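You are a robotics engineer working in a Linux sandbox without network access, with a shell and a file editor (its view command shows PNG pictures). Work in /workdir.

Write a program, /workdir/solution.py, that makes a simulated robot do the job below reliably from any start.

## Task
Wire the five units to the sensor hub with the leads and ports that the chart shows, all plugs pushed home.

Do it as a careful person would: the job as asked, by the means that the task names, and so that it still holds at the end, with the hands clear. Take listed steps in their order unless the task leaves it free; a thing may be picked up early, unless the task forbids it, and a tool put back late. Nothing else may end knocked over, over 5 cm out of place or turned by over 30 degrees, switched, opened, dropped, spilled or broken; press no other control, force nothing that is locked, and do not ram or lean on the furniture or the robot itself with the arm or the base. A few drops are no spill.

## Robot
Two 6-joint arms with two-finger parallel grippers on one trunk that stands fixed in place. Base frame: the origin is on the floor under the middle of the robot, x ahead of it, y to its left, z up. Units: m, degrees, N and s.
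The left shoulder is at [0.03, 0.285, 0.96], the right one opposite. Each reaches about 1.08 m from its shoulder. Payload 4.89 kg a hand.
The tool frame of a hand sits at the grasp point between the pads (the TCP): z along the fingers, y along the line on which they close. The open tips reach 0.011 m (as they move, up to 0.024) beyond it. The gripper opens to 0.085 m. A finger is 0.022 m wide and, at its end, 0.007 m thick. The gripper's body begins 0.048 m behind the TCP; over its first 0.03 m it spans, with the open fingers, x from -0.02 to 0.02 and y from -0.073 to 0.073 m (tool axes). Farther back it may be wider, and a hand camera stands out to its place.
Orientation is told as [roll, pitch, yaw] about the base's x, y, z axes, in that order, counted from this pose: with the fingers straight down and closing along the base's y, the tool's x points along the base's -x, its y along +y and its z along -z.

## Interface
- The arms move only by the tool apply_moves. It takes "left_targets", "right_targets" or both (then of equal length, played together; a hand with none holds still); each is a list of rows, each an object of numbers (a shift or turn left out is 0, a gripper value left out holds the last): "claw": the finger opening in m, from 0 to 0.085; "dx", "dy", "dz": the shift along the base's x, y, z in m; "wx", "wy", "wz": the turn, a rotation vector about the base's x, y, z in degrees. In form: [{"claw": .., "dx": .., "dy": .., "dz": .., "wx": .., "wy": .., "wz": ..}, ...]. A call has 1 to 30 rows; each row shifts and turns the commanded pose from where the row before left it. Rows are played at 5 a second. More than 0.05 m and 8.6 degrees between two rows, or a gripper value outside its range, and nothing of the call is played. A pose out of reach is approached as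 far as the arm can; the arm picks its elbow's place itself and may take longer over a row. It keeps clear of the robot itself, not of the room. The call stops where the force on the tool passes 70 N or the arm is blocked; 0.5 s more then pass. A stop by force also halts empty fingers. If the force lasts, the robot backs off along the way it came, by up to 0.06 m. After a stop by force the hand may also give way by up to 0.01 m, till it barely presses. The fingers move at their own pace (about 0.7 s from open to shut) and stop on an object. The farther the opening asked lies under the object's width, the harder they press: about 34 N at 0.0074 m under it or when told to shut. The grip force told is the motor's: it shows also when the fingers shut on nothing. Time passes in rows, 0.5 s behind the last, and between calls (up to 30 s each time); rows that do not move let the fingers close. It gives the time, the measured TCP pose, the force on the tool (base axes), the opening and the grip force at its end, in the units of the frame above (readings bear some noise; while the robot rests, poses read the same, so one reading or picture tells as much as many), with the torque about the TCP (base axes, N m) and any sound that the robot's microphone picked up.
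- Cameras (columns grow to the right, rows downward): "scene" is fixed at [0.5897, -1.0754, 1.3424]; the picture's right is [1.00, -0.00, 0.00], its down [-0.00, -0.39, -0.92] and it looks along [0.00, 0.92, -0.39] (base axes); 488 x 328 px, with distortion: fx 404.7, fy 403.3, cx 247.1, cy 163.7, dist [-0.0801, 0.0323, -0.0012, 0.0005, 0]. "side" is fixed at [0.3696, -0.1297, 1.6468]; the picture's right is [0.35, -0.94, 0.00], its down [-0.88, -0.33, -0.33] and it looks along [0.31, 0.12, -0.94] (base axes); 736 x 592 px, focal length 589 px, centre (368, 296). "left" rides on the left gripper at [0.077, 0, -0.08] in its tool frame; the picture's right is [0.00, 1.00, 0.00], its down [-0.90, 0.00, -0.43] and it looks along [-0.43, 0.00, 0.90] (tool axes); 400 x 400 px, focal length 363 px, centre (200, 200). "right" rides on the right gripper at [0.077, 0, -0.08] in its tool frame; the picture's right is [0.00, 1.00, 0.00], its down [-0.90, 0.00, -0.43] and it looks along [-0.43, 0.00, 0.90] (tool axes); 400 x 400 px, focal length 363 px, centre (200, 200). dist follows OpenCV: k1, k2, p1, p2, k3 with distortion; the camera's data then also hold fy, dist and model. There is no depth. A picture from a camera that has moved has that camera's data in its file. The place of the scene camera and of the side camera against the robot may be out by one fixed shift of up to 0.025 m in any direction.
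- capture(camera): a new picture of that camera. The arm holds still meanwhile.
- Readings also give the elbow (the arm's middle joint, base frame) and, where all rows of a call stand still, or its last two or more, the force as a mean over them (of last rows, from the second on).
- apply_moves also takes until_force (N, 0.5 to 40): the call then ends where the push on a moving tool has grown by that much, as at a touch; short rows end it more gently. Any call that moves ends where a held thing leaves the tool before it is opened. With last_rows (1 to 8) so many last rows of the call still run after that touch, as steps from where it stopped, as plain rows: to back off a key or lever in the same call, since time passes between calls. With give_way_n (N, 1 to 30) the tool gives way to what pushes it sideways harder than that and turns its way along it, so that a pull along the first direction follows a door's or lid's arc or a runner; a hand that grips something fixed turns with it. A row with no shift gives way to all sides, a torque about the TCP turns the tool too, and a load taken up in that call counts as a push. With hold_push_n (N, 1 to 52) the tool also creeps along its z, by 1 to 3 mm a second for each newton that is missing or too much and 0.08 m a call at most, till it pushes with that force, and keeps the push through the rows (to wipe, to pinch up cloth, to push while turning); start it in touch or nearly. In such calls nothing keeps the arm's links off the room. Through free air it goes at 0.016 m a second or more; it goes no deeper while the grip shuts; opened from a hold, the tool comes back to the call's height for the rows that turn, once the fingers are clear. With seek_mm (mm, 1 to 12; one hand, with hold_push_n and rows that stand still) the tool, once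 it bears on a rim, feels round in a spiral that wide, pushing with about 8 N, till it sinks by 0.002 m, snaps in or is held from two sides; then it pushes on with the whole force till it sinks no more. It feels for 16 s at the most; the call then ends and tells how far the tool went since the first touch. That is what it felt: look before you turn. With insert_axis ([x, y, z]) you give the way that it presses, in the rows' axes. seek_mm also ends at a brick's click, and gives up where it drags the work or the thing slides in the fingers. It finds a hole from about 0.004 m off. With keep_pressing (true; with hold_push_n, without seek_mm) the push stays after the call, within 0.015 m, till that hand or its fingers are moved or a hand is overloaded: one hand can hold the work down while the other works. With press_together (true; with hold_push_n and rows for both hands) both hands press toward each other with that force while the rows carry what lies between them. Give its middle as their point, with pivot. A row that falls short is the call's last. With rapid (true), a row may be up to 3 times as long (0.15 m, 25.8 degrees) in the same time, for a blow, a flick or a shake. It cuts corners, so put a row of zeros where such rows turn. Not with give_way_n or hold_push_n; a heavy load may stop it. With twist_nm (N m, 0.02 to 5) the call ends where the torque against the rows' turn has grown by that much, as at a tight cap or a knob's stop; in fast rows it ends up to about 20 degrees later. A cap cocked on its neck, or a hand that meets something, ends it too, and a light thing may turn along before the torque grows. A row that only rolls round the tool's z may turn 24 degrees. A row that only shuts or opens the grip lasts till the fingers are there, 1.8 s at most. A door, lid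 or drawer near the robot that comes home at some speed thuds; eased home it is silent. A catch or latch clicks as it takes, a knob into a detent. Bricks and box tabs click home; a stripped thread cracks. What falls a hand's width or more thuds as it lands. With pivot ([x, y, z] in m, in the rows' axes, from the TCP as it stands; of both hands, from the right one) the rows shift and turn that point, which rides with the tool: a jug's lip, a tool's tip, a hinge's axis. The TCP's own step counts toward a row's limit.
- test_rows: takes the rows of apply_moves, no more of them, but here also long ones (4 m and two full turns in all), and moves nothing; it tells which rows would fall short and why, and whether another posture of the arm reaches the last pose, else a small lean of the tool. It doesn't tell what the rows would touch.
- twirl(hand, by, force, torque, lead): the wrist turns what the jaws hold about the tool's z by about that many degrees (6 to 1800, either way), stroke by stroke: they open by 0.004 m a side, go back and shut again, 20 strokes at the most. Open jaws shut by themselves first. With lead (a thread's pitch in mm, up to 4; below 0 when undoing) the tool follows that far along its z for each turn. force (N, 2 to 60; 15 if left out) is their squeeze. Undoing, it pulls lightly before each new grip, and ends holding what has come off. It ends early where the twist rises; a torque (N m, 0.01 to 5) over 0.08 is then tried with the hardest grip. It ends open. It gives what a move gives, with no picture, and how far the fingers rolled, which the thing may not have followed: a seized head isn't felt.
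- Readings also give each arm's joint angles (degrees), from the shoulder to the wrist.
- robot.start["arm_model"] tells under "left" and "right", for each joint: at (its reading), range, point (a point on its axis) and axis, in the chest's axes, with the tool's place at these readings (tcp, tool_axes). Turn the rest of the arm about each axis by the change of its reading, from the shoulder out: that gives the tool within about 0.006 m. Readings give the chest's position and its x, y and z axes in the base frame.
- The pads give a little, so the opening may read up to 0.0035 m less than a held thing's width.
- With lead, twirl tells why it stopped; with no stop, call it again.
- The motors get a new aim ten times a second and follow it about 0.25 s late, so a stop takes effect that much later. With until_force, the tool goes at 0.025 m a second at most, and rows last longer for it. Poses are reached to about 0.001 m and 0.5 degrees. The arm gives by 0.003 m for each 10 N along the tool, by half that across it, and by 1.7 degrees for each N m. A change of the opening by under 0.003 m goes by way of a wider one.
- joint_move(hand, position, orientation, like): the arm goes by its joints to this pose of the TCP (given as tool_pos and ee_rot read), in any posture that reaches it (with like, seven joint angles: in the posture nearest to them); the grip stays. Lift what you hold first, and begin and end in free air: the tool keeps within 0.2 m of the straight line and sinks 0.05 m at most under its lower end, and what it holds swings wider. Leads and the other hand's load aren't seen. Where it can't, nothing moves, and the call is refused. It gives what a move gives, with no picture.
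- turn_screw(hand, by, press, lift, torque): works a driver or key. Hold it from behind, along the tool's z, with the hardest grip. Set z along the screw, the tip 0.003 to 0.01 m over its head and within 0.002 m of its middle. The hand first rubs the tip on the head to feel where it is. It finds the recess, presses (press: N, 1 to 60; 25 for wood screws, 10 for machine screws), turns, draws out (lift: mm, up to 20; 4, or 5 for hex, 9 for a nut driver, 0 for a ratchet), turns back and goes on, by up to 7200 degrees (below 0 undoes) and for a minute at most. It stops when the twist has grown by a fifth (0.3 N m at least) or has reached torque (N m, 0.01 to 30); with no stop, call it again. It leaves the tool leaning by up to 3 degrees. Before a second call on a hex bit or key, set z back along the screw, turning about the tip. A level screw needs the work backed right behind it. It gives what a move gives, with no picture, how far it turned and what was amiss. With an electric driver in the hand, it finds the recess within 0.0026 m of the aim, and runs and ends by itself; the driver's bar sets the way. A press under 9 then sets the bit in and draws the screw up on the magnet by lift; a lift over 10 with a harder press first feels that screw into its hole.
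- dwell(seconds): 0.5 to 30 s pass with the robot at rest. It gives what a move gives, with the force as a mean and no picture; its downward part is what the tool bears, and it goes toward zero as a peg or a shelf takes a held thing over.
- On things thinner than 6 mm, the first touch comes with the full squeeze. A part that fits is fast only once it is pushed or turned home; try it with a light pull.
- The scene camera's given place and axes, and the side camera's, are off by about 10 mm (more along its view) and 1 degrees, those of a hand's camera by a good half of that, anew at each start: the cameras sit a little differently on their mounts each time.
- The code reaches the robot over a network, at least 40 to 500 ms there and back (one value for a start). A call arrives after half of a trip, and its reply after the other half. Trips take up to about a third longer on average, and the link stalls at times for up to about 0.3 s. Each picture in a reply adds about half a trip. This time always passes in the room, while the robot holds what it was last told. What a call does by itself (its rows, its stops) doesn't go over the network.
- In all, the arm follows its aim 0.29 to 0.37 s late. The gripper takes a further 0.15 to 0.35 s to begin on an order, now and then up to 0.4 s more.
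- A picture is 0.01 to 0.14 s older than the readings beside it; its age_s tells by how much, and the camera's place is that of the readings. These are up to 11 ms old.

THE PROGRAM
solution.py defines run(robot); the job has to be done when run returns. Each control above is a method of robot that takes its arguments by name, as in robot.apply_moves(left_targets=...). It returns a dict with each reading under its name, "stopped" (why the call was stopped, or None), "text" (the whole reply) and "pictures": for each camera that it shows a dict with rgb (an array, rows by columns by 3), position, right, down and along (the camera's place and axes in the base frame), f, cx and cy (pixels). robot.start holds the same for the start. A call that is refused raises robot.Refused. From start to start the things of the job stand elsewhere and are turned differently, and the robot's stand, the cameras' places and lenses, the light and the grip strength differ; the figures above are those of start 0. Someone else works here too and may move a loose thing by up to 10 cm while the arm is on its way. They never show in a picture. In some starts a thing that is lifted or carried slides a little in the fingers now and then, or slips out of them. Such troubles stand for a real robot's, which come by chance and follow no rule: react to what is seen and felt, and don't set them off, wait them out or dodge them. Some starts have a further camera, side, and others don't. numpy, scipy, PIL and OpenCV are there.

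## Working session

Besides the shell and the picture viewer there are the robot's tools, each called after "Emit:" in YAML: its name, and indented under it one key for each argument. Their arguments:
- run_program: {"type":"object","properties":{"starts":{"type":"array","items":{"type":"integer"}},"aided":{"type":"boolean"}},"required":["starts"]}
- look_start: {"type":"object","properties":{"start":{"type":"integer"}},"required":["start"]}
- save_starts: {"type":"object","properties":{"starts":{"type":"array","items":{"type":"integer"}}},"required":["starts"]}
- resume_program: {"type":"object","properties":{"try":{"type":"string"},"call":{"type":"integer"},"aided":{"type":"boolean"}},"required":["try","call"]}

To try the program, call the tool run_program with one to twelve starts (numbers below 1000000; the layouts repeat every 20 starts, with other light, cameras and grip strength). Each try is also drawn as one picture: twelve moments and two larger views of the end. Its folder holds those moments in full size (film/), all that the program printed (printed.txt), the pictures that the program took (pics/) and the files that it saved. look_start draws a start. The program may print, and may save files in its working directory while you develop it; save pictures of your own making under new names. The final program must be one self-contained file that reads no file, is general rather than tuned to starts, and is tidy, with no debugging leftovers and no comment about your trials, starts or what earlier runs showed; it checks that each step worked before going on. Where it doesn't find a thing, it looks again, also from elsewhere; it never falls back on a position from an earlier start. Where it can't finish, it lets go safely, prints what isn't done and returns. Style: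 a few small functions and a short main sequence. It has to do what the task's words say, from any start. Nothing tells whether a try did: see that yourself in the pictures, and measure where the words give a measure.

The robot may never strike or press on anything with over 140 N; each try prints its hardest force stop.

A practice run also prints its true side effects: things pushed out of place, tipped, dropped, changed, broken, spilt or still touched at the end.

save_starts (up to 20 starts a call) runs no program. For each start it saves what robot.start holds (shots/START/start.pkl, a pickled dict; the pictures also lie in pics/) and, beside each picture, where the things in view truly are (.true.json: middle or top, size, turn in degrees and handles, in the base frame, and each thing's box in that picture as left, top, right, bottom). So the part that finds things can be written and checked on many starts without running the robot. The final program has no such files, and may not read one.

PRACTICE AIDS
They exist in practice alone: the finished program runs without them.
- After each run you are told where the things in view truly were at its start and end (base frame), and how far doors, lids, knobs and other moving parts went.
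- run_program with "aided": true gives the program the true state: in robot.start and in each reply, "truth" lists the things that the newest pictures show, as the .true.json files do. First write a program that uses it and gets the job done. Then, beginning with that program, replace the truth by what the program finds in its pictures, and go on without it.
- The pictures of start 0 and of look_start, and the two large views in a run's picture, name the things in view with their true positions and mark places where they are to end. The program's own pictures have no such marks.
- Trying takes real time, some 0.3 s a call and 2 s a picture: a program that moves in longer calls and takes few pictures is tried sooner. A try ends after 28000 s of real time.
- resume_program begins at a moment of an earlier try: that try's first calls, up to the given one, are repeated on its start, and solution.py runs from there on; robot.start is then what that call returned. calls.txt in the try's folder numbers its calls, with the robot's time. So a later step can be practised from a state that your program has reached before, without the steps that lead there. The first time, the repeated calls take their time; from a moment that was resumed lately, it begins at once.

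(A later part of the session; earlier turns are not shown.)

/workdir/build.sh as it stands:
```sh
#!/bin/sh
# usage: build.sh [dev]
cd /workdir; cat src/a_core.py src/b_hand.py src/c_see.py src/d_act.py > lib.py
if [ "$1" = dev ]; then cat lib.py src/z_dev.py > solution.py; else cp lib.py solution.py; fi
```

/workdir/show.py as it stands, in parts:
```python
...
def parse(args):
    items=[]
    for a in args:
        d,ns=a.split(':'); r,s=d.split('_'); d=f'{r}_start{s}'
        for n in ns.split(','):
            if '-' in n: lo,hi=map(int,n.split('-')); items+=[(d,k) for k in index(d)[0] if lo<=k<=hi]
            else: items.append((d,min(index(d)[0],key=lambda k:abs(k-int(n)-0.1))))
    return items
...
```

```bash
cd /workdir && cat src/d_act.py src/z_dev.py
```

```text
# ---------------------------------------------------------------- handling leads and plugs

GRIPPER = np.array([(x, side * y, z) for side in (-1, 1) for x, y, z in [
    (-0.011, 0.02, 0), (0.011, 0.02, 0), (-0.022, 0.073, -0.07), (0.022, 0.073, -0.07),
    (-0.04, 0.06, -0.12), (0.11, 0.045, -0.1)]])        # outer corners, from between the fingertips


def clears_row(tips, attitude):
    return (tips + GRIPPER @ tool_axes(attitude).T)[:, 0].max() < -0.003


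def tool_place(tips, attitude):
    """Where the TCP is when the point between the fingertips is at this place."""
    return tips - FINGERTIP * tool_axes(attitude)[:, 2]


def hover(bench, colour, spot, tool, attitude, opening):
    """Brings the hand over the tool place, and tells whether the thing to be gripped is still at its spot."""
    hand = bench.hand
    hand.move(hand.position, attitude=attitude, claw=opening)
    above = np.array([*tool[:2], max(hand.position[2], tool[2] + 0.05)])
    arrived = hand.move(above, tool + 0.05 * UP, attitude=attitude)
    return arrived and still_there(bench.picture(), colour, spot)


def let_go(hand):
    """Opens the fingers just enough, and takes them straight up."""
    hand.grip(float(np.clip(hand.opening, NARROW, WIDE)))
    hand.move(hand.position + 0.07 * UP, step=0.02)


def facing(plugs):
    return heading((rotation(plugs[:, 3]) @ AHEAD).sum(0) + 0.2 * (len(plugs) - 1) * AHEAD)


def open_place(bench, view, colour, plugs):
    """Where else loose plugs had best lie, moved as one: the place of their middle and the turn about it."""
    middle = plugs[:, :3].mean(0)
    goals = grid(OPEN_X + np.arange(-0.03, 0.05, 0.01), middle[1] + np.arange(-0.2, 0.2, 0.01), [middle[2]],
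                 np.arange(-120, 121, 10)).reshape(-1, 4)
    missing = bench.missing(colour)
    turns = goals[:, 3] - wrap(facing(plugs), untwisted_yaw(bench, colour))
    places = goals[:, None, :3] + (plugs[:, :3] - middle) @ rotation(turns).transpose(0, 2, 1)
    travel, nose = middle - goals[:, :3], rotation(goals[:, 3]) @ AHEAD
    costs = [np.maximum(0.06 - bench.others(view, colour).query(places)[0], 0).max(1) / 0.012,
             np.maximum(0.05 - bench.margin(np.hstack([places, places - 0.05 * nose[:, None]])), 0).max(1) / 0.003,
             np.abs(places[..., 0] - OPEN_X).max(1) / 0.025, length(travel) / 0.08,
             np.maximum(0.04 - length(travel), 0) / 0.008]
    trailing = length(travel - length(travel)[:, None] * nose) / 0.02
    if len(missing) == 1:       # the cable has to reach, curling toward the empty port
        span = goals[:, :3] - bench.anchors(colour)[0]
        costs += [np.maximum(length(span) - 0.225, 0) / 0.005,
                  (goals[:, 3] - wrap(heading(span), 1.5 * untwisted_yaw(bench, colour)) / 2) / 25]
    elif len(plugs) == 1:       # one leg is drawn back and a little away from the other
        outward = bench.side_of(colour, plugs[0]) * spin(plugs[0, 3]) @ LEFT
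        costs += [trailing, turns / 15, np.maximum(0.015 + travel @ outward, 0) / 0.005]
    else:                       # the plugs trail behind the hand, and one of them should end before its port
        costs += [trailing, goals[:, 3] / 50,
                  np.minimum(np.abs(places[..., 1].max(1) - bench.ports[missing[0], 1]),
                             np.abs(places[..., 1].min(1) - bench.ports[missing[1], 1]) + 0.03) / 0.06]
    best = np.argmin(np.square(costs).sum(0))
    return goals[best, :3], np.clip(turns[best], -90, 90)


def untwisted_yaw(bench, colour):
    """The middle of the yaws from which a loose plug is turned to the row without looping its cable."""
    left, right = bench.wiring[colour]
    return 120 * ((right in bench.filled) - (left in bench.filled))


def take_cable(bench, colour, pinch, yaw):
    """Pinches the cable where it lies, and tells whether it is between the fingers."""
    hand, attitude, opening = bench.hand, (yaw, 0, 0), pinch[4]
    down = tool_place(pinch[:3] * [1, 1, 0], attitude)
    if not hover(bench, colour, pinch, down, attitude, opening):
        return False
    if hand.move(down + 0.006 * UP, step=0.005, until_force=4):
        hand.move(down - 0.002 * UP, step=0.0015, until_force=3)
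    if hand.position[2] - down[2] > 0.002:
        return False
    hand.move(hand.position + (0.0005 + 0.1 * (opening - SLIT)) * UP)      # the fingertips advance as they shut
    hand.grip(0.0)
    return 0.001 < hand.opening < 0.01


def pull_cable(hand, end, turn):
    """Pulls the pinched cable to a place, then opens and turns half way back, so that it is not left hooked."""
    yaw = hand.attitude[0]
    hand.move(hand.position + 0.012 * UP, step=0.006)
    hand.move(np.array([*end[:2], hand.position[2]]), attitude=(yaw + turn, 0, 0), step=0.01, until_force=3.5)
    hand.grip(2 * SLIT)
    hand.move(hand.position + 0.005 * UP, attitude=((yaw + hand.attitude[0]) / 2, 0, 0))


def visits(earlier, places):
    """How many of the earlier places lie close to each of these."""
    return sum(length(places[..., :2] - place[:2]) < 0.02 for place in earlier)


def best_pinch(bench, view, colour, points, costs):
    """The point of least cost at which the fingers can take the cable, as (x, y, z, yaw, opening), or None."""
    openings = np.array([bench.pinch_opening(view, colour, point) for point in points])
    costs = costs + 3 * openings
    return np.c_[points, openings][np.nanargmin(costs)] if np.isfinite(costs).any() else None


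def drag(bench, view, colour, plugs, goal, turn, keep_off=0.04):
    """Drags a lead by its cable, so that these plugs of it are turned and their middle comes to the goal."""
    hand, cable = bench.hand, bench.cable(view, colour)
    if len(cable) == 0:
        return
    goals = goal + (cable[:, :3] - plugs[:, :3].mean(0)) @ spin(turn).T
    ends = bench.within_tether(colour, cable, goals)
    reach = length(cable[:, None, :3] - plugs[:, :3]).min(1)
    tail = plugs[0, :3] - keep_off * spin(plugs[0, 3]) @ AHEAD
    costs = (along_cable(cable, tail) if len(plugs) == 1 else -reach) + length(goals - ends)
    costs += 0.04 * visits(bench.pinched[colour], cable)
    costs[reach < keep_off] = np.inf
    rough = best_pinch(bench, view, colour, cable, costs)
    if rough is None:
        return
    bench.pinched[colour].append(rough[:3])
    yaw = wrap(2 * rough[3], 2 * hand.middle_yaw(rough) - turn) / 2
    close = bench.look_down(rough, yaw)
    points, tree = bench.cable(close, colour), cKDTree(cable[:, :3])
    offsets, allowed = length(points[:, :3] - rough[:3]), np.isfinite(costs[tree.query(points[:, :3])[1]])
    pinch = best_pinch(bench, close, colour, points, np.where(allowed & (offsets < 0.04), offsets, np.inf))
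    if pinch is not None:
        if take_cable(bench, colour, pinch, wrap(2 * pinch[3], 2 * yaw) / 2):
            pull_cable(hand, ends[tree.query(pinch[:3])[1]], turn)
            bench.last_seen[colour] = goal
        let_go(hand)


def haul_in(bench, view, colour, plugs):
    """For a plug that is not seen lying on the mat: drags the last of its cable that is seen toward the middle."""
    cable = bench.cable(view, colour)
    if len(cable):
        start = [*bench.anchors(colour), *plugs, bench.last_seen[colour]][0]
        end = cable[np.argmax(along_cable(cable, start))]
        goal = end[:3] + 0.11 * spin(heading(OPEN_X * AHEAD - end[:3])) @ AHEAD
        drag(bench, view, colour, end[None], np.maximum(goal, [OPEN_X, -1, 0]), 0, keep_off=0)


def drag_clear(bench, view, colour, plugs):
    """Drags a lead's loose plugs into the open: both together at first, and then singly, so that they can't jam."""
    if len(plugs) < len(bench.missing(colour)):
        haul_in(bench, view, colour, plugs)
        return
    if bench.pinched[colour]:
        choice = sorted(hemmed_in(view, colour, plugs) or plugs, key=lambda plug: plug[1])
        plugs = choice[len(bench.pinched[colour]) % len(choice)][None]
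    drag(bench, view, colour, plugs, *open_place(bench, view, colour, plugs))


class Hold:
    """How a plug sits between the fingers: its middle in the tool frame, and the tool's tilt at which it is level."""

    def __init__(self, hand, pose):
        self.hand = hand
        self.update(pose)

    def update(self, pose):
        self.offset = (pose[:3] - self.hand.position) @ tool_axes(self.hand.attitude)
        self.level_tilt = self.hand.attitude[1] - pose[4]

    def pose(self):
        yaw, tilt, _ = attitude = self.hand.attitude
        return np.r_[self.hand.position + tool_axes(attitude) @ self.offset, yaw, tilt - self.level_tilt]

    def carry(self, *places, yaw=0.0, **options):
        """Takes the plug's middle through these places. Tells whether it got there and is still held."""
        attitude = (yaw, np.clip(self.level_tilt, TILT - 6, TILT + 15), 0)
        self.hand.move(*(np.array(places) - tool_axes(attitude) @ self.offset), attitude=attitude, **options)
        return not self.hand.reply["stopped"] and holds_plug(self.hand)

    def lay_down(self, x, y, yaw):
        """Draws the plug back from the row and lays it on the mat."""
        pose, rest = self.pose(), np.array([x, y, PLUG_WIDTH / 2 + 0.002])
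        self.carry(pose[:3] - 0.02 * AHEAD, yaw=pose[3], step=0.005)
        self.carry(rest + 0.06 * UP, yaw=yaw, step=0.01, until_force=4)
        self.carry(np.r_[self.pose()[:2], rest[2]], yaw=self.pose()[3], step=0.005, until_force=4)

    def recheck(self):
        """Looks how the plug sits by now. Tells whether it can be pushed home like that."""
        seen, contrast = gripped_plug(self.hand.picture(), self.pose())
        self.update(seen)
        ahead, _, above = (seen[:3] - self.hand.position - FINGERTIP * tool_axes(self.hand.attitude)[:, 2]) @ rotation(*seen[3:])
        return contrast > 0.45 and abs(self.level_tilt - TILT - 4) < 15 and -0.001 < ahead < 0.012 and -0.003 < above < 0.014


def holds_plug(hand):
    return abs(hand.opening - PLUG_WIDTH) < 0.002


def take_plug(bench, colour, pose, ahead):
    """Grips a plug from above. Gives the hold, or None if the plug was not there or the way was blocked.

    Fingers that come down ahead of it slide back onto it, over cables that lie flat, and push other things aside.
    """
    hand, attitude = bench.hand, (pose[3], TILT, 0)
    down = tool_place(pose[:3] + spin(pose[3]) @ [-0.004, 0, 0.0003 if ahead else -0.002], attitude)
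    way = [down + ahead * spin(pose[3]) @ AHEAD, down] if ahead else [down]
    if hover(bench, colour, pose, way[0], attitude, NARROW):
        if all(hand.move(place, attitude=attitude, step=0.005, until_force=5) for place in way):
            hand.grip(PLUG_WIDTH - 0.0075)
            if holds_plug(hand):
                hold = Hold(hand, pose)
                hold.offset[1] = 0
                return hold
    let_go(hand)
    return None


def push_home(hold, home):
    """Pushes the held plug into its port, feeling for the hole if need be. Tells whether it went all the way."""
    hand = hold.hand
    hand.sounds = hand.sounds.replace("snap", "")
    hand.move(hand.position + (home[0] + 0.008 - hold.pose()[0]) * AHEAD, step=0.004, until_force=17)
    if "snap" not in hand.sounds and holds_plug(hand):
        hand.play([{}] * 5, hold_push_n=17, seek_mm=4, insert_axis=(spin(hand.yaw) @ AHEAD).tolist())
        hand.move(hand.position - 0.0001 * length(hand.force) * AHEAD)
    return "snap" in hand.sounds and home[0] - hold.pose()[0] < 0.004


def insert(bench, hold, port):
    """Takes the held plug to a port and pushes it home. Tells whether that worked."""
    home = bench.home(port)
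    before = home[:3] - (PIN_LENGTH + 0.005) * AHEAD
    if not hold.carry(np.array([-0.055, home[1], CARRY_HEIGHT]), step=0.02):
        return False
    for _ in range(3):
        if not (hold.carry(before - 0.008 * AHEAD, step=0.01) and hold.recheck() and hold.carry(before, step=0.004)):
            return False
        if push_home(hold, home):
            return True
    return False


def within_grasp(bench, colour, rough):
    """From a close look, the exact pose of a loose plug and the fingers' run-up to it; None if it can't be taken."""
    yaw = wrap(rough[3], untwisted_yaw(bench, colour))
    if not bench.hand.can_turn_to(rough, yaw):
        yaw = wrap(yaw, bench.hand.middle_yaw(rough))
    if bench.hand.can_turn_to(rough, yaw) and clears_row(rough[:3], (yaw, TILT, 0)):
        view = bench.look_down(rough, yaw)
        pose, quality = lying_plug(view, colour, rough, [yaw])
        ahead = run_up(view, colour, pose)
        if quality > 0.5 and ahead is not None and clears_row(pose[:3] + ahead * spin(yaw) @ AHEAD, (yaw, TILT, 0)):
            return pose, ahead
    return None


def connect(bench, colour, pose, ahead, port):
    """Picks a loose plug up and plugs it into a port, or else lays it down. Tells whether it was picked up."""
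    hold = take_plug(bench, colour, pose, ahead)
    if hold:
        if hold.carry(np.array([*pose[:2], CARRY_HEIGHT]), yaw=pose[3], step=0.02) and insert(bench, hold, port):
            bench.filled.add(port)
        elif holds_plug(bench.hand):
            hold.lay_down(min(pose[0], LOOPS_X - 0.02), pose[1], pose[3])
        let_go(bench.hand)
    else:
        bench.missed[colour].append(pose)
    return bool(hold)


def start_over(bench, colour):
    """For a half-wired lead that is stuck: pulls its plug out again and draws the lead by it into the open."""
    port, = bench.filled & set(bench.wiring[colour])
    hold = take_plug(bench, colour, bench.home(port), 0)
    if hold:
        side = 1 if port == bench.wiring[colour][1] else -1
        hold.lay_down(OPEN_X - 0.03, np.clip(bench.ports[port, 1] + 0.25 * side, *bench.corners[:, 1] * 0.7), 80 * side)
        let_go(bench.hand)
        inspect_ports(bench)


def pairings(bench, colour, plugs):
    """Which loose plug goes to which empty port without crossing the cable, the least disturbing choice first."""
    ports = bench.missing(colour)
    if len(plugs) < 2:
        return [(plug, ports[0 if bench.side_of(colour, plug) > 0 else -1]) for plug in plugs]
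    behind = plugs[:, :3] - 0.07 * rotation(plugs[:, 3]) @ AHEAD
    plugs = plugs[np.argsort(-behind @ spin(facing(plugs)) @ LEFT)]
    spans = [length(bench.ports[ports[k]] - plugs[1 - k, :3]) for k in (0, 1)]
    return list(zip(plugs, ports))[::1 if spans[0] < spans[1] + 0.04 else -1]


def connect_one(bench, colour, plugs, may_push):
    """Connects one of the loose plugs, one that lies free if there is any. Tells whether one was picked up."""
    crowded = []
    for plug, port in pairings(bench, colour, plugs):
        grasp = within_grasp(bench, colour, plug)
        if grasp and grasp[1] == 0:
            return connect(bench, colour, *grasp, port)
        if grasp and may_push and not visits(bench.missed[colour], plug):
            crowded.append((*grasp, port))
    return bool(crowded) and connect(bench, colour, *min(crowded, key=lambda choice: choice[1]))


def wire_lead(bench, colour, may_wait):
    """Plugs both ends of a lead in, dragging it into the open as needed. It may wait while another lies on it."""
    drags, stuck = 0, False
    for _ in range(10):
        view, plugs = bench.search(colour)
        loose, covered = not bench.anchors(colour), np.isfinite(bench.overlap(view, colour)[1])
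        waits = covered and may_wait
        if "pop" in bench.hand.sounds or stuck and (drags >= 3 or waits):
            return
        awkward = len(plugs) < 2 or (hemmed_in(view, colour, plugs) if drags else plugs[:, 0].max() > LOOPS_X)
        if stuck or loose and awkward and drags < 3 and not covered:
            drag_clear(bench, view, colour, plugs)
            drags, stuck = drags + 1, False
        else:
            stuck = not connect_one(bench, colour, plugs, may_push=not waits and (drags >= 2 or not loose))
        if not bench.missing(colour):
            return


def press_in(bench, colour, pose, home):
    """Grips a plug that has been tugged part of the way out of its port, and pushes it home again."""
    hold = take_plug(bench, colour, pose, 0)
    if hold:
        hold.carry(np.r_[pose[0], home[1:3]], step=0.002, until_force=8)
        push_home(hold, home)
        let_go(bench.hand)


def is_home(bench, colour, port):
    """Looks whether a port holds its plug all the way in, and presses that in if need be."""
    home = bench.home(port)
    for gap, may_press in ((0.0011, True), (0.002, True), (0.003, False)):
        pose = seated_plug(bench.picture(np.array([-0.14, 0.8 * home[1], 0.27]), (0, 5, 0)), home)
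        if pose is None or home[0] - pose[0] < gap:
            return pose is not None
        if may_press:
            press_in(bench, colour, pose, home)
    return False


def inspect_ports(bench):
    """Checks every port that should be filled, once more if a plug is heard to come out meanwhile."""
    colours = {port: colour for colour, ports in bench.wiring.items() for port in ports}
    for _ in range(3):
        bench.hand.sounds = ""
        bench.filled = {port for port in sorted(bench.filled) if is_home(bench, colours[port], port)}
        if "pop" not in bench.hand.sounds:
            return


def next_lead(bench, turns):
    """The lead to work on after those that have had their turns.

    Half-wired leads come first, then those near the front edge, then those that lie on or under another, the upper
    one first, and then the rest from left to right. A lead that gives trouble makes way for the others.
    """
    colours = [colour for colour in bench.unfinished() if [colour] != turns[-1:]] or bench.unfinished()
    if len(colours) == 1:
        return colours[0]
    views = [bench.picture(*bench.vantage(y)) for y in MAT_HALVES]

    def rank(colour):
        bench.locate(views, colour)
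        touches, free_end = bench.overlap(max(views, key=lambda view: len(bench.spots(view, view.mask(colour)))), colour)
        return (turns.count(colour) // 2, not bench.anchors(colour), bench.last_seen[colour][0] > OPEN_X - 0.005,
                not touches, -free_end, bench.wiring[colour])

    return min(colours, key=rank)


def wire_all(bench):
    """Works on lead after lead, and looks at the ports whenever all seem filled or a plug was heard to come out."""
    turns = []
    while bench.unfinished() and len(turns) < 24:
        colour = next_lead(bench, turns)
        wire_lead(bench, colour, may_wait=colour not in turns)
        turns.append(colour)
        if not bench.unfinished() or "pop" in bench.hand.sounds:
            inspect_ports(bench)
        if turns.count(colour) % 3 == 0 and len(bench.missing(colour)) == 1:
            start_over(bench, colour)


def run(robot):
    hand = Hand(robot)
    try:
        park_left_arm(robot)
        bench = Bench(hand)
        wire_all(bench)
        hand.move(np.array([OPEN_X, 0, 0.35]))
        if bench.unfinished():
            print("Not done: these leads are not plugged in at both ends:", ", ".join(bench.unfinished()))
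    except (Failed, robot.Refused) as reason:
        let_go(hand)
        print("Not done: the wiring is unfinished, since", reason)


# ==== development logging only
import pickle as _pk, traceback as _tb, time as _time
np.set_printoptions(precision=4, suppress=True, linewidth=200, floatmode='maxprec')
_f = open('log.txt', 'w'); _S = dict(n=0, depth=0, hand=None, views=[], bench=None)
def _log(*a): print('  ' * _S['depth'] + ' '.join(str(x) for x in a), file=_f, flush=True)
def _fmt(x):
    if isinstance(x, View): return f"V{getattr(x, 'n', '')}"
    if isinstance(x, (Bench, Hand, Hold)) or callable(x): return type(x).__name__[0]
    if isinstance(x, np.ndarray): return str(np.round(x.astype(float), 4).tolist()) if x.size < 16 else f'arr{x.shape}'
    if isinstance(x, (float, np.floating)): return f'{x:.4g}'
    if isinstance(x, (list, tuple)): return '(' + ' '.join(_fmt(y) for y in x) + ')'
    return str(x)
def _wrap(owner, name, enter=True, args=True):
    f = owner[name] if isinstance(owner, dict) else getattr(owner, name)
    def g(*a, **k):
        A = ' '.join(_fmt(x) for x in a) if args else ''
        if enter: _log(f"[{_S['hand'].reply['t']:.0f}s c{_S['n']}] {name}", A); _S['depth'] += 1
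        try: r = f(*a, **k)
        finally: _S['depth'] -= enter
        _log('=' if enter else f'{name} {A} =', _fmt(r)); return r
    if isinstance(owner, dict): owner[name] = g
    else: setattr(owner, name, g)
_G = globals()
for _n in 'wire_lead start_over press_in connect drag haul_in pull_cable take_cable take_plug insert push_home inspect_ports'.split(): _wrap(_G, _n)
for _n in 'open_place still_there seated_plug hemmed_in gripped_plug next_lead run_up within_grasp'.split(): _wrap(_G, _n, False)
for _n in 'read_chart match_row'.split(): _wrap(_G, _n, False, False)
_wrap(Bench, 'search', False); _wrap(Bench, 'overlap', False); _wrap(Hold, 'recheck', False)
_lp = lying_plug
def lying_plug(*a):
    r = _lp(*a); _log('lying', _fmt(a[0]), _fmt(r)); return r
_pic = Hand.picture
def _picture(self):
    v = _pic(self); v.n = _S['n']
    _S['views'].append(dict(n=v.n, position=v.position, axes=v.axes, focal=v.focal, centre=v.centre, tool=self.position, att=self.attitude, frame=(self.origin, self.yaw), t=self.reply['t']))
    return v
Hand.picture = _picture
_mv = Hand.move
def _move(self, *p, **k):
    ok = _mv(self, *p, **k); r = self.reply
    if self.position[2] < 0.13 and self.yaw or not ok:
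        _log(f"mv c{_S['n']} to", _fmt(p[-1]), 'err', np.round((self.position - p[-1]) * 1000, 1), 'att', np.round(self.attitude, 1), 'F', np.round(self.force, 1), 'op', self.opening, r.get('heard', ''), (r['stopped'] or '')[:90])
    return ok
Hand.move = _move
_gr = Hand.grip
def _grip(self, o):
    _gr(self, o); r = self.reply; _log(f"grip c{_S['n']}", round(o, 4), '->', self.opening, r['right_gripper_force'], 'F', np.round(self.force, 1), r.get('heard', ''), (r['stopped'] or '')[:90])
Hand.grip = _grip
_hi = Hand.__init__
def _hinit(self, robot): _hi(self, robot); _S['hand'] = self
Hand.__init__ = _hinit
_bi = Bench.__init__
def _binit(self, hand):
    _S['bench'] = self; _bi(self, hand)
    _log('frame', hand.origin, hand.yaw, 'mount', hand.mount_error, 'ports', self.ports.T * 1000, 'mat', self.mat_tint, self.corners.ravel(), self.last_seen)
Bench.__init__ = _binit
class _Robot:
    def __init__(s, r): s.r = r; s.start = r.start; s.Refused = r.Refused
    def __getattr__(s, name):
        def g(**k):
            _S['n'] += 1; r = getattr(s.r, name)(**k)
            if 'seek_mm' in k: _log('seek', r.get('heard', ''), r['stopped'], r['text'][-200:].replace('\n', ' '))
            elif r.get('heard') and name != 'capture' and r['heard'] != 'snap': _log('HEARD', r['heard'], f"c{_S['n']}")
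            return r
        return g
_run = run
def run(robot):
    try: _run(_Robot(robot))
    except Exception: _log(_tb.format_exc()); print('CRASH', _tb.format_exc()[-300:])
    b = _S['bench']; _log('END', _S['hand'].reply['t'], _S['n'], b and b.filled)
    _pk.dump(dict(views=_S['views'], bench=b and {k: v for k, v in vars(b).items() if k != 'hand'}, mount=_S['hand'].mount_error, origin=_S['hand'].origin, yaw=_S['hand'].yaw), open('log.pkl', 'wb'))
```

```bash
cd /workdir && ./build.sh dev && python3 -c "import ast;ast.parse(open('solution.py').read())" && cp -r src src_017
```

```text
(no output)
```

Emit:
run_program:
  starts: [109,129,149,113,133,153,100,104,107,112,105,118]

```text
start 109: the program ran to its end; ended at 1979 s after 1077 calls; force stops 0; side effects: yellow lead a on the floor; yellow lead b on the floor; picture: runs/017_start109/film.png
truly, at the start (base frame, m): green lead middle [0.466, 0.031, 0.743]; green plug middle [0.476, 0.138, 0.747], turned -20.0 degrees; green plug middle [0.527, 0.119, 0.747], turned -20.0 degrees; red lead middle [0.565, -0.012, 0.743]; red plug middle [0.604, 0.088, 0.747], turned -36.0 degrees; red plug middle [0.648, 0.057, 0.747], turned -36.0 degrees; white lead middle [0.763, -0.172, 0.744]; white plug middle [0.855, -0.113, 0.747], turned -71.0 degrees; white plug middle [0.86, -0.15, 0.747], turned -58.0 degrees; blue lead middle [0.736, -0.107, 0.744]; blue plug middle [0.773, -0.001, 0.747], turned -33.0 degrees; blue plug middle [0.819, -0.044, 0.747], turned -36.0 degrees; yellow lead middle [0.621, -0.081, 0.743]; yellow plug middle [0.691, 0.001, 0.747], turned -55.0 degrees; yellow plug middle [0.721, -0.043, 0.747], turned -53.0 degrees; wiring chart middle [0.9,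 0.221, 0.873], turned -45.0 degrees
truly, at the end (base frame, m): green lead middle [0.575, 0.13, 0.76]; green plug middle [0.576, 0.261, 0.78], turned -45.0 degrees; green plug middle [0.706, 0.131, 0.78], turned -45.0 degrees; red lead middle [0.626, 0.077, 0.762]; red plug middle [0.629, 0.208, 0.78], turned -45.0 degrees; red plug middle [0.757, 0.08, 0.78], turned -45.0 degrees; white lead middle [0.8, -0.085, 0.763]; white plug middle [0.782, 0.054, 0.78], turned -45.0 degrees; white plug middle [0.94, -0.103, 0.78], turned -45.0 degrees; blue lead middle [0.752, -0.036, 0.76]; blue plug middle [0.732, 0.104, 0.78], turned -42.0 degrees; blue plug middle [0.887, -0.05, 0.78], turned -46.0 degrees; yellow lead middle [0.408, 0.03, 0.005]; yellow plug middle [0.394, -0.093, 0.007], turned 14.0 degrees; yellow plug middle [0.506, -0.032, 0.007], turned 33.0 degrees
Not done: these leads are not plugged in at both ends: yellow

start 129: the program ran to its end; ended at 999 s after 479 calls; force stops 1, the hardest at 274 N; side effects: none; picture: runs/017_start129/film.png
truly, at the start (base frame, m): green lead middle [0.466, 0.031, 0.743]; green plug middle [0.476, 0.138, 0.747], turned -20.0 degrees; green plug middle [0.527, 0.119, 0.747], turned -20.0 degrees; red lead middle [0.565, -0.012, 0.743]; red plug middle [0.604, 0.088, 0.747], turned -36.0 degrees; red plug middle [0.648, 0.057, 0.747], turned -36.0 degrees; white lead middle [0.763, -0.172, 0.744]; white plug middle [0.855, -0.113, 0.747], turned -71.0 degrees; white plug middle [0.86, -0.15, 0.747], turned -58.0 degrees; blue lead middle [0.736, -0.107, 0.744]; blue plug middle [0.773, -0.001, 0.747], turned -33.0 degrees; blue plug middle [0.819, -0.044, 0.747], turned -36.0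 degrees; yellow lead middle [0.621, -0.081, 0.743]; yellow plug middle [0.691, 0.001, 0.747], turned -55.0 degrees; yellow plug middle [0.721, -0.043, 0.747], turned -53.0 degrees; wiring chart middle [0.9, 0.221, 0.873], turned -45.0 degrees
truly, at the end (base frame, m): green lead middle [0.573, 0.133, 0.76]; green plug middle [0.576, 0.261, 0.78], turned -45.0 degrees; green plug middle [0.706, 0.131, 0.78], turned -45.0 degrees; red lead middle [0.626, 0.078, 0.761]; red plug middle [0.629, 0.208, 0.78], turned -45.0 degrees; red plug middle [0.757, 0.08, 0.78], turned -45.0 degrees; white lead middle [0.797, -0.084, 0.761]; white plug middle [0.783, 0.053, 0.78], turned -42.0 degrees; white plug middle [0.938, -0.103, 0.78], turned -49.0 degrees; blue lead middle [0.761, -0.019, 0.775]; blue plug middle [0.887, -0.05, 0.78], turned -45.0 degrees; blue plug middle [0.731, 0.105, 0.78], turned -45.0 degrees; yellow lead middle [0.696, 0.019, 0.76]; yellow plug middle [0.681, 0.156, 0.78], turned -44.0 degrees; yellow plug middle [0.834, 0.003, 0.78], turned -45.0 degrees

start 149: the program ran to its end; ended at 778 s after 376 calls; force stops 0; side effects: none; picture: runs/017_start149/film.png
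truly, at the start (base frame, m): green lead middle [0.466, 0.031, 0.743]; green plug middle [0.476, 0.138, 0.747], turned -20.0 degrees; green plug middle [0.527, 0.119, 0.747], turned -20.0 degrees; red lead middle [0.565, -0.012, 0.743]; red plug middle [0.604, 0.088, 0.747], turned -36.0 degrees; red plug middle [0.648, 0.057, 0.747], turned -36.0 degrees; white lead middle [0.763, -0.172, 0.744]; white plug middle [0.855, -0.113, 0.747], turned -71.0 degrees; white plug middle [0.86, -0.15, 0.747], turned -58.0 degrees; blue lead middle [0.736, -0.107, 0.744]; blue plug middle [0.773, -0.001, 0.747], turned -33.0 degrees; blue plug middle [0.819, -0.044, 0.747], turned -36.0 degrees; yellow lead middle [0.621, -0.081, 0.743]; yellow plug middle [0.691, 0.001, 0.747], turned -55.0 degrees; yellow plug middle [0.721, -0.043, 0.747], turned -53.0 degrees; wiring chart middle [0.9, 0.221, 0.873], turned -45.0 degrees
truly, at the end (base frame, m): green lead middle [0.575, 0.13, 0.76]; green plug middle [0.576, 0.261, 0.78], turned -45.0 degrees; green plug middle [0.706, 0.131, 0.78], turned -45.0 degrees; red lead middle [0.626, 0.078, 0.762]; red plug middle [0.629, 0.208, 0.78], turned -45.0 degrees; red plug middle [0.757, 0.08, 0.78], turned -45.0 degrees; white lead middle [0.798, -0.086, 0.761]; white plug middle [0.783, 0.053, 0.78], turned -42.0 degrees; white plug middle [0.939, -0.103, 0.78], turned -49.0 degrees; blue lead middle [0.748, -0.032, 0.769]; blue plug middle [0.887, -0.05, 0.78], turned 135.0 degrees; blue plug middle [0.731, 0.105, 0.78], turned 135.0 degrees; yellow lead middle [0.696, 0.019, 0.761]; yellow plug middle [0.681, 0.156, 0.78], turned -44.0 degrees; yellow plug middle [0.834, 0.003, 0.78], turned -45.0 degrees

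start 113: the program ran to its end; ended at 725 s after 352 calls; force stops 0; side effects: none; picture: runs/017_start113/film.png
truly, at the start (base frame, m): green lead middle [0.5, 0.035, 0.746]; green plug middle [0.489, 0.141, 0.747], turned -9.0 degrees; green plug middle [0.547, 0.134, 0.748], turned -14.0 degrees; red lead middle [0.514, 0.051, 0.76]; red plug middle [0.594, 0.114, 0.747], turned -98.0 degrees; red plug middle [0.619, 0.068, 0.748], turned 8.0 degrees; white lead middle [0.846, -0.222, 0.743]; white plug middle [0.859, -0.115, 0.747], turned -22.0 degrees; white plug middle [0.909, -0.135, 0.747], turned -22.0 degrees; blue lead middle [0.724, -0.187, 0.743]; blue plug middle [0.732, -0.081, 0.747], turned -19.0 degrees; blue plug middle [0.783, -0.099, 0.747], turned -19.0 degrees; yellow lead middle [0.686, -0.072, 0.743]; yellow plug middle [0.72, 0.029, 0.747], turned -34.0 degrees; yellow plug middle [0.765, -0.001, 0.747], turned -34.0 degrees; wiring chart middle [0.9, 0.221, 0.873], turned -45.0 degrees
truly, at the end (base frame, m): green lead middle [0.575, 0.13, 0.761]; green plug middle [0.576, 0.261, 0.78], turned -45.0 degrees; green plug middle [0.706, 0.131, 0.78], turned -45.0 degrees; red lead middle [0.64, 0.089, 0.773]; red plug middle [0.757, 0.08, 0.78], turned 5.0 degrees; red plug middle [0.628, 0.207, 0.781], turned -44.0 degrees; white lead middle [0.8, -0.086, 0.764]; white plug middle [0.782, 0.054, 0.78], turned -45.0 degrees; white plug middle [0.94, -0.103, 0.78], turned -45.0 degrees; blue lead middle [0.748, -0.033, 0.764]; blue plug middle [0.731, 0.105, 0.78], turned -45.0 degrees; blue plug middle [0.887, -0.05, 0.78], turned -45.0 degrees; yellow lead middle [0.697, 0.018, 0.759]; yellow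 plug middle [0.68, 0.156, 0.78], turned -45.0 degrees; yellow plug middle [0.834, 0.003, 0.78], turned -45.0 degrees

start 133: the program ran to its end; ended at 882 s after 422 calls; force stops 0; side effects: none; picture: runs/017_start133/film.png
truly, at the start (base frame, m): green lead middle [0.5, 0.035, 0.746]; green plug middle [0.489, 0.141, 0.747], turned -9.0 degrees; green plug middle [0.547, 0.134, 0.748], turned -14.0 degrees; red lead middle [0.514, 0.051, 0.76]; red plug middle [0.594, 0.114, 0.747], turned -98.0 degrees; red plug middle [0.619, 0.068, 0.748], turned 8.0 degrees; white lead middle [0.846, -0.222, 0.743]; white plug middle [0.859, -0.115, 0.747], turned -22.0 degrees; white plug middle [0.909, -0.135, 0.747], turned -22.0 degrees; blue lead middle [0.724, -0.187, 0.743]; blue plug middle [0.732, -0.081, 0.747], turned -19.0 degrees; blue plug middle [0.783, -0.099, 0.747], turned -19.0 degrees; yellow lead middle [0.686, -0.072, 0.743]; yellow plug middle [0.72, 0.029, 0.747], turned -34.0 degrees; yellow plug middle [0.765, -0.001, 0.747], turned -34.0 degrees
truly, at the end (base frame, m): green lead middle [0.575, 0.13, 0.761]; green plug middle [0.576, 0.261, 0.78], turned -45.0 degrees; green plug middle [0.706, 0.131, 0.78], turned -45.0 degrees; red lead middle [0.63, 0.076, 0.772]; red plug middle [0.757, 0.08, 0.78], turned -141.0 degrees; red plug middle [0.629, 0.208, 0.78], turned 46.0 degrees; white lead middle [0.8, -0.086, 0.764]; white plug middle [0.782, 0.054, 0.78], turned -45.0 degrees; white plug middle [0.94, -0.103, 0.78], turned -45.0 degrees; blue lead middle [0.748, -0.033, 0.764]; blue plug middle [0.731, 0.105, 0.78], turned -45.0 degrees; blue plug middle [0.887, -0.05, 0.78], turned -45.0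 degrees; yellow lead middle [0.697, 0.019, 0.76]; yellow plug middle [0.68, 0.156, 0.78], turned -45.0 degrees; yellow plug middle [0.834, 0.003, 0.78], turned -45.0 degrees

start 153: the program ran to its end; ended at 746 s after 358 calls; force stops 0; side effects: none; picture: runs/017_start153/film.png
truly, at the start (base frame, m): green lead middle [0.5, 0.035, 0.746]; green plug middle [0.489, 0.141, 0.747], turned -9.0 degrees; green plug middle [0.547, 0.134, 0.748], turned -14.0 degrees; red lead middle [0.514, 0.051, 0.76]; red plug middle [0.594, 0.114, 0.747], turned -98.0 degrees; red plug middle [0.619, 0.068, 0.748], turned 8.0 degrees; white lead middle [0.846, -0.222, 0.743]; white plug middle [0.859, -0.115, 0.747], turned -22.0 degrees; white plug middle [0.909, -0.135, 0.747], turned -22.0 degrees; blue lead middle [0.724, -0.187, 0.743]; blue plug middle [0.732, -0.081, 0.747], turned -19.0 degrees; blue plug middle [0.783, -0.099, 0.747], turned -19.0 degrees; yellow lead middle [0.686, -0.072, 0.743]; yellow plug middle [0.72, 0.029, 0.747], turned -34.0 degrees; yellow plug middle [0.765, -0.001, 0.747], turned -34.0 degrees; wiring chart middle [0.9, 0.221, 0.873], turned -45.0 degrees
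truly, at the end (base frame, m): green lead middle [0.575, 0.13, 0.761]; green plug middle [0.576, 0.261, 0.78], turned -45.0 degrees; green plug middle [0.706, 0.131, 0.78], turned -45.0 degrees; red lead middle [0.629, 0.074, 0.767]; red plug middle [0.757, 0.08, 0.78], turned 135.0 degrees; red plug middle [0.629, 0.208, 0.78], turned 75.0 degrees; white lead middle [0.801, -0.086, 0.763]; white plug middle [0.782, 0.054, 0.78], turned -45.0 degrees; white plug middle [0.94, -0.103, 0.78], turned -45.0 degrees; blue lead middle [0.749, -0.033, 0.762]; blue plug middle [0.731, 0.105, 0.78], turned -45.0 degrees; blue plug middle [0.887, -0.05, 0.78], turned -45.0 degrees; yellow lead middle [0.696, 0.019, 0.759]; yellow plug middle [0.68, 0.156, 0.78], turned -45.0 degrees; yellow plug middle [0.834, 0.003, 0.78], turned -45.0 degrees

start 100: the program ran to its end; ended at 601 s after 324 calls; force stops 0; side effects: none; picture: runs/017_start100/film.png
truly, at the start (base frame, m): green lead middle [0.422, 0.099, 0.743]; green plug middle [0.498, 0.175, 0.747], turned -59.0 degrees; green plug middle [0.525, 0.129, 0.747], turned -59.0 degrees; red lead middle [0.529, 0.006, 0.744]; red plug middle [0.573, 0.113, 0.747], turned -31.0 degrees; red plug middle [0.598, 0.073, 0.748], turned -26.0 degrees; white lead middle [0.779, -0.264, 0.743]; white plug middle [0.797, -0.158, 0.747], turned -24.0 degrees; white plug middle [0.846, -0.18, 0.747], turned -24.0 degrees; blue lead middle [0.621, -0.13, 0.743]; blue plug middle [0.707, -0.066, 0.747], turned -68.0 degrees; blue plug middle [0.727, -0.116, 0.747], turned -68.0 degrees; yellow lead middle [0.605, -0.015, 0.744]; yellow plug middle [0.682, 0.058, 0.747], turned -60.0 degrees;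 yellow plug middle [0.709, 0.012, 0.747], turned -62.0 degrees; wiring chart middle [0.895, 0.218, 0.873], turned -46.0 degrees
truly, at the end (base frame, m): green lead middle [0.575, 0.129, 0.762]; green plug middle [0.576, 0.261, 0.78], turned -45.0 degrees; green plug middle [0.706, 0.131, 0.78], turned -45.0 degrees; red lead middle [0.627, 0.077, 0.761]; red plug middle [0.629, 0.208, 0.78], turned -43.0 degrees; red plug middle [0.756, 0.08, 0.78], turned -46.0 degrees; white lead middle [0.8, -0.086, 0.763]; white plug middle [0.782, 0.055, 0.78], turned -45.0 degrees; white plug middle [0.94, -0.103, 0.78], turned -45.0 degrees; blue lead middle [0.749, -0.032, 0.76]; blue plug middle [0.731, 0.105, 0.78], turned -45.0 degrees; blue plug middle [0.887, -0.05, 0.78], turned -45.0 degrees; yellow lead middle [0.695, 0.019, 0.764]; yellow plug middle [0.68, 0.156, 0.78], turned -45.0 degrees; yellow plug middle [0.834, 0.003, 0.78], turned -45.0 degrees

start 104: the program ran to its end; ended at 596 s after 334 calls; force stops 0; side effects: none; picture: runs/017_start104/film.png
truly, at the start (base frame, m): green lead middle [0.418, 0.073, 0.743]; green plug middle [0.492, 0.15, 0.747], turned -58.0 degrees; green plug middle [0.521, 0.104, 0.747], turned -58.0 degrees; red lead middle [0.521, -0.048, 0.744]; red plug middle [0.54, 0.058, 0.747], turned -24.0 degrees; red plug middle [0.584, 0.037, 0.747], turned -22.0 degrees; white lead middle [0.697, -0.31, 0.743]; white plug middle [0.715, -0.204, 0.747], turned -24.0 degrees; white plug middle [0.764, -0.226, 0.747], turned -24.0 degrees; blue lead middle [0.718, -0.16, 0.743]; blue plug middle [0.765, -0.083, 0.747], turned -24.0 degrees; blue plug middle [0.815, -0.105, 0.747], turned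 -24.0 degrees; yellow lead middle [0.573, -0.061, 0.744]; yellow plug middle [0.647, 0.016, 0.747], turned -59.0 degrees; yellow plug middle [0.675, -0.03, 0.747], turned -58.0 degrees; wiring chart middle [0.862, 0.185, 0.873], turned -42.0 degrees
truly, at the end (base frame, m): green lead middle [0.54, 0.094, 0.762]; green plug middle [0.54, 0.226, 0.78], turned -45.0 degrees; green plug middle [0.67, 0.096, 0.78], turned -45.0 degrees; red lead middle [0.592, 0.041, 0.76]; red plug middle [0.594, 0.172, 0.78], turned -43.0 degrees; red plug middle [0.721, 0.045, 0.78], turned -47.0 degrees; white lead middle [0.766, -0.121, 0.76]; white plug middle [0.747, 0.019, 0.78], turned -45.0 degrees; white plug middle [0.904, -0.138, 0.78], turned -45.0 degrees; blue lead middle [0.708, -0.061, 0.766]; blue plug middle [0.696, 0.07, 0.78], turned -45.0 degrees; blue plug middle [0.852, -0.085, 0.78], turned -45.0 degrees; yellow lead middle [0.659, -0.016, 0.764]; yellow plug middle [0.645, 0.121, 0.781], turned -45.0 degrees; yellow plug middle [0.798, -0.032, 0.78], turned -45.0 degrees

start 107: the program ran to its end; ended at 672 s after 343 calls; force stops 0; side effects: none; picture: runs/017_start107/film.png
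truly, at the start (base frame, m): green lead middle [0.457, 0.162, 0.743]; green plug middle [0.529, 0.241, 0.747], turned -57.0 degrees; green plug middle [0.559, 0.196, 0.747], turned -57.0 degrees; red lead middle [0.546, 0.009, 0.744]; red plug middle [0.563, 0.12, 0.747], turned -22.0 degrees; red plug middle [0.607, 0.089, 0.747], turned -18.0 degrees; white lead middle [0.802, -0.271, 0.743]; white plug middle [0.827, -0.167, 0.747], turned -28.0 degrees; white plug middle [0.875, -0.192, 0.747], turned -28.0 degrees; blue lead middle [0.688, -0.093, 0.743]; blue plug middle [0.76, -0.014, 0.747], turned -57.0 degrees; blue plug middle [0.789, -0.059, 0.747], turned -57.0 degrees; yellow lead middle [0.63, -0.006, 0.744]; yellow plug middle [0.705, 0.07, 0.747], turned -57.0 degrees; yellow plug middle [0.733, 0.024, 0.747], turned -61.0 degrees; wiring chart middle [0.905, 0.225, 0.873], turned -45.0 degrees
truly, at the end (base frame, m): green lead middle [0.577, 0.128, 0.76]; green plug middle [0.576, 0.261, 0.78], turned -43.0 degrees; green plug middle [0.706, 0.131, 0.78], turned -45.0 degrees; red lead middle [0.628, 0.076, 0.761]; red plug middle [0.629, 0.208, 0.78], turned -45.0 degrees; red plug middle [0.757, 0.08, 0.78], turned -45.0 degrees; white lead middle [0.8, -0.086, 0.764]; white plug middle [0.782, 0.054, 0.78], turned -45.0 degrees; white plug middle [0.94, -0.103, 0.78], turned -45.0 degrees; blue lead middle [0.748, -0.032, 0.763]; blue plug middle [0.731, 0.105, 0.78], turned -45.0 degrees; blue plug middle [0.887, -0.05, 0.78], turned -45.0 degrees; yellow lead middle [0.696, 0.018, 0.76]; yellow plug middle [0.681, 0.155, 0.78], turned -41.0 degrees; yellow plug middle [0.834, 0.002, 0.78], turned -44.0 degrees

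start 112: the program ran to its end; ended at 731 s after 382 calls; force stops 0; side effects: none; picture: runs/017_start112/film.png
truly, at the start (base frame, m): green lead middle [0.406, 0.023, 0.744]; green plug middle [0.473, 0.108, 0.747], turned -54.0 degrees; green plug middle [0.505, 0.063, 0.747], turned -51.0 degrees; red lead middle [0.48, 0.008, 0.743]; red plug middle [0.575, 0.057, 0.747], turned -77.0 degrees; red plug middle [0.587, 0.004, 0.747], turned -77.0 degrees; white lead middle [0.603, -0.242, 0.742]; white plug middle [0.681, -0.168, 0.748], turned -61.0 degrees; white plug middle [0.707, -0.216, 0.747], turned -61.0 degrees; blue lead middle [0.679, -0.18, 0.751]; blue plug middle [0.719, -0.109, 0.747], turned -19.0 degrees; blue plug middle [0.77, -0.128, 0.747], turned -20.0 degrees; yellow lead middle [0.606, -0.056, 0.743]; yellow plug middle [0.632, 0.05, 0.747], turned -34.0 degrees; yellow plug middle [0.677, 0.02, 0.747], turned -34.0 degrees; wiring chart middle [0.865, 0.186, 0.873], turned -45.0 degrees
truly, at the end (base frame, m): green lead middle [0.541, 0.094, 0.761]; green plug middle [0.54, 0.226, 0.78], turned -45.0 degrees; green plug middle [0.67, 0.095, 0.78], turned -45.0 degrees; red lead middle [0.591, 0.043, 0.761]; red plug middle [0.593, 0.172, 0.78], turned -45.0 degrees; red plug middle [0.721, 0.045, 0.78], turned -45.0 degrees; white lead middle [0.763, -0.12, 0.76]; white plug middle [0.747, 0.019, 0.78], turned -43.0 degrees; white plug middle [0.903, -0.138, 0.78], turned -48.0 degrees; blue lead middle [0.71, -0.064, 0.772]; blue plug middle [0.696, 0.07, 0.781], turned -45.0 degrees; blue plug middle [0.851, -0.086, 0.78], turned -45.0 degrees; yellow lead middle [0.662, -0.019, 0.764];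 yellow plug middle [0.645, 0.121, 0.78], turned -45.0 degrees; yellow plug middle [0.798, -0.032, 0.78], turned -45.0 degrees

start 105: the program ran to its end; ended at 768 s after 342 calls; force stops 0; side effects: none; picture: runs/017_start105/film.png
truly, at the start (base frame, m): green lead middle [0.536, 0.01, 0.743]; green plug middle [0.536, 0.113, 0.747], turned -19.0 degrees; green plug middle [0.598, 0.105, 0.747], turned -23.0 degrees; red lead middle [0.553, -0.027, 0.745]; red plug middle [0.646, 0.026, 0.747], turned -70.0 degrees; red plug middle [0.653, -0.003, 0.747], turned -64.0 degrees; white lead middle [0.84, -0.224, 0.743]; white plug middle [0.889, -0.128, 0.747], turned -41.0 degrees; white plug middle [0.929, -0.163, 0.747], turned -41.0 degrees; blue lead middle [0.777, -0.131, 0.743]; blue plug middle [0.827, -0.036, 0.747], turned -42.0 degrees; blue plug middle [0.867, -0.073, 0.747], turned -42.0 degrees; yellow lead middle [0.665, -0.103, 0.743]; yellow plug middle [0.736, -0.023, 0.747], turned -56.0 degrees; yellow plug middle [0.766, -0.068, 0.747], turned -56.0 degrees; wiring chart middle [0.929, 0.179, 0.873], turned -46.0 degrees
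truly, at the end (base frame, m): green lead middle [0.61, 0.094, 0.762]; green plug middle [0.611, 0.226, 0.78], turned -45.0 degrees; green plug middle [0.741, 0.095, 0.78], turned -45.0 degrees; red lead middle [0.662, 0.043, 0.76]; red plug middle [0.664, 0.172, 0.78], turned -45.0 degrees; red plug middle [0.792, 0.045, 0.78], turned -45.0 degrees; white lead middle [0.836, -0.122, 0.765]; white plug middle [0.818, 0.019, 0.78], turned -45.0 degrees; white plug middle [0.975, -0.139, 0.78], turned -45.0 degrees; blue lead middle [0.783, -0.069, 0.764]; blue plug middle [0.767, 0.07, 0.78], turned -45.0 degrees; blue plug middle [0.922, -0.086, 0.78], turned -45.0 degrees; yellow lead middle [0.73, -0.017, 0.764]; yellow plug middle [0.716, 0.121, 0.78], turned -45.0 degrees; yellow plug middle [0.869, -0.033, 0.78], turned -45.0 degrees

start 118: the program ran to its end; ended at 787 s after 358 calls; force stops 0; side effects: none; picture: runs/017_start118/film.png
truly, at the start (base frame, m): green lead middle [0.454, -0.193, 0.743]; green plug middle [0.49, -0.093, 0.747], turned -37.0 degrees; green plug middle [0.555, -0.139, 0.747], turned -51.0 degrees; red lead middle [0.553, -0.136, 0.744]; red plug middle [0.574, -0.031, 0.747], turned -26.0 degrees; red plug middle [0.619, -0.053, 0.747], turned -23.0 degrees; white lead middle [0.738, -0.417, 0.743]; white plug middle [0.759, -0.312, 0.747], turned -25.0 degrees; white plug middle [0.807, -0.335, 0.747], turned -25.0 degrees; blue lead middle [0.634, -0.255, 0.743]; blue plug middle [0.724, -0.199, 0.747], turned -72.0 degrees; blue plug middle [0.743, -0.25, 0.747], turned -73.0 degrees; yellow lead middle [0.577, -0.212, 0.744]; yellow plug middle [0.657, -0.134, 0.747], turned -55.0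 degrees; yellow plug middle [0.67, -0.176, 0.747], turned -52.0 degrees; wiring chart middle [0.865, 0.044, 0.873], turned -45.0 degrees
truly, at the end (base frame, m): green lead middle [0.54, -0.047, 0.76]; green plug middle [0.54, 0.084, 0.78], turned -45.0 degrees; green plug middle [0.67, -0.046, 0.78], turned -45.0 degrees; red lead middle [0.591, -0.099, 0.76]; red plug middle [0.593, 0.031, 0.78], turned -45.0 degrees; red plug middle [0.721, -0.097, 0.78], turned -45.0 degrees; white lead middle [0.765, -0.263, 0.763]; white plug middle [0.747, -0.122, 0.78], turned -45.0 degrees; white plug middle [0.904, -0.28, 0.78], turned -45.0 degrees; blue lead middle [0.713, -0.209, 0.763]; blue plug middle [0.696, -0.071, 0.78], turned -45.0 degrees; blue plug middle [0.851, -0.227, 0.78], turned -45.0 degrees; yellow lead middle [0.66, -0.158, 0.763]; yellow plug middle [0.645, -0.021, 0.78], turned -45.0 degrees; yellow plug middle [0.798, -0.174, 0.78], turned -45.0 degrees
```

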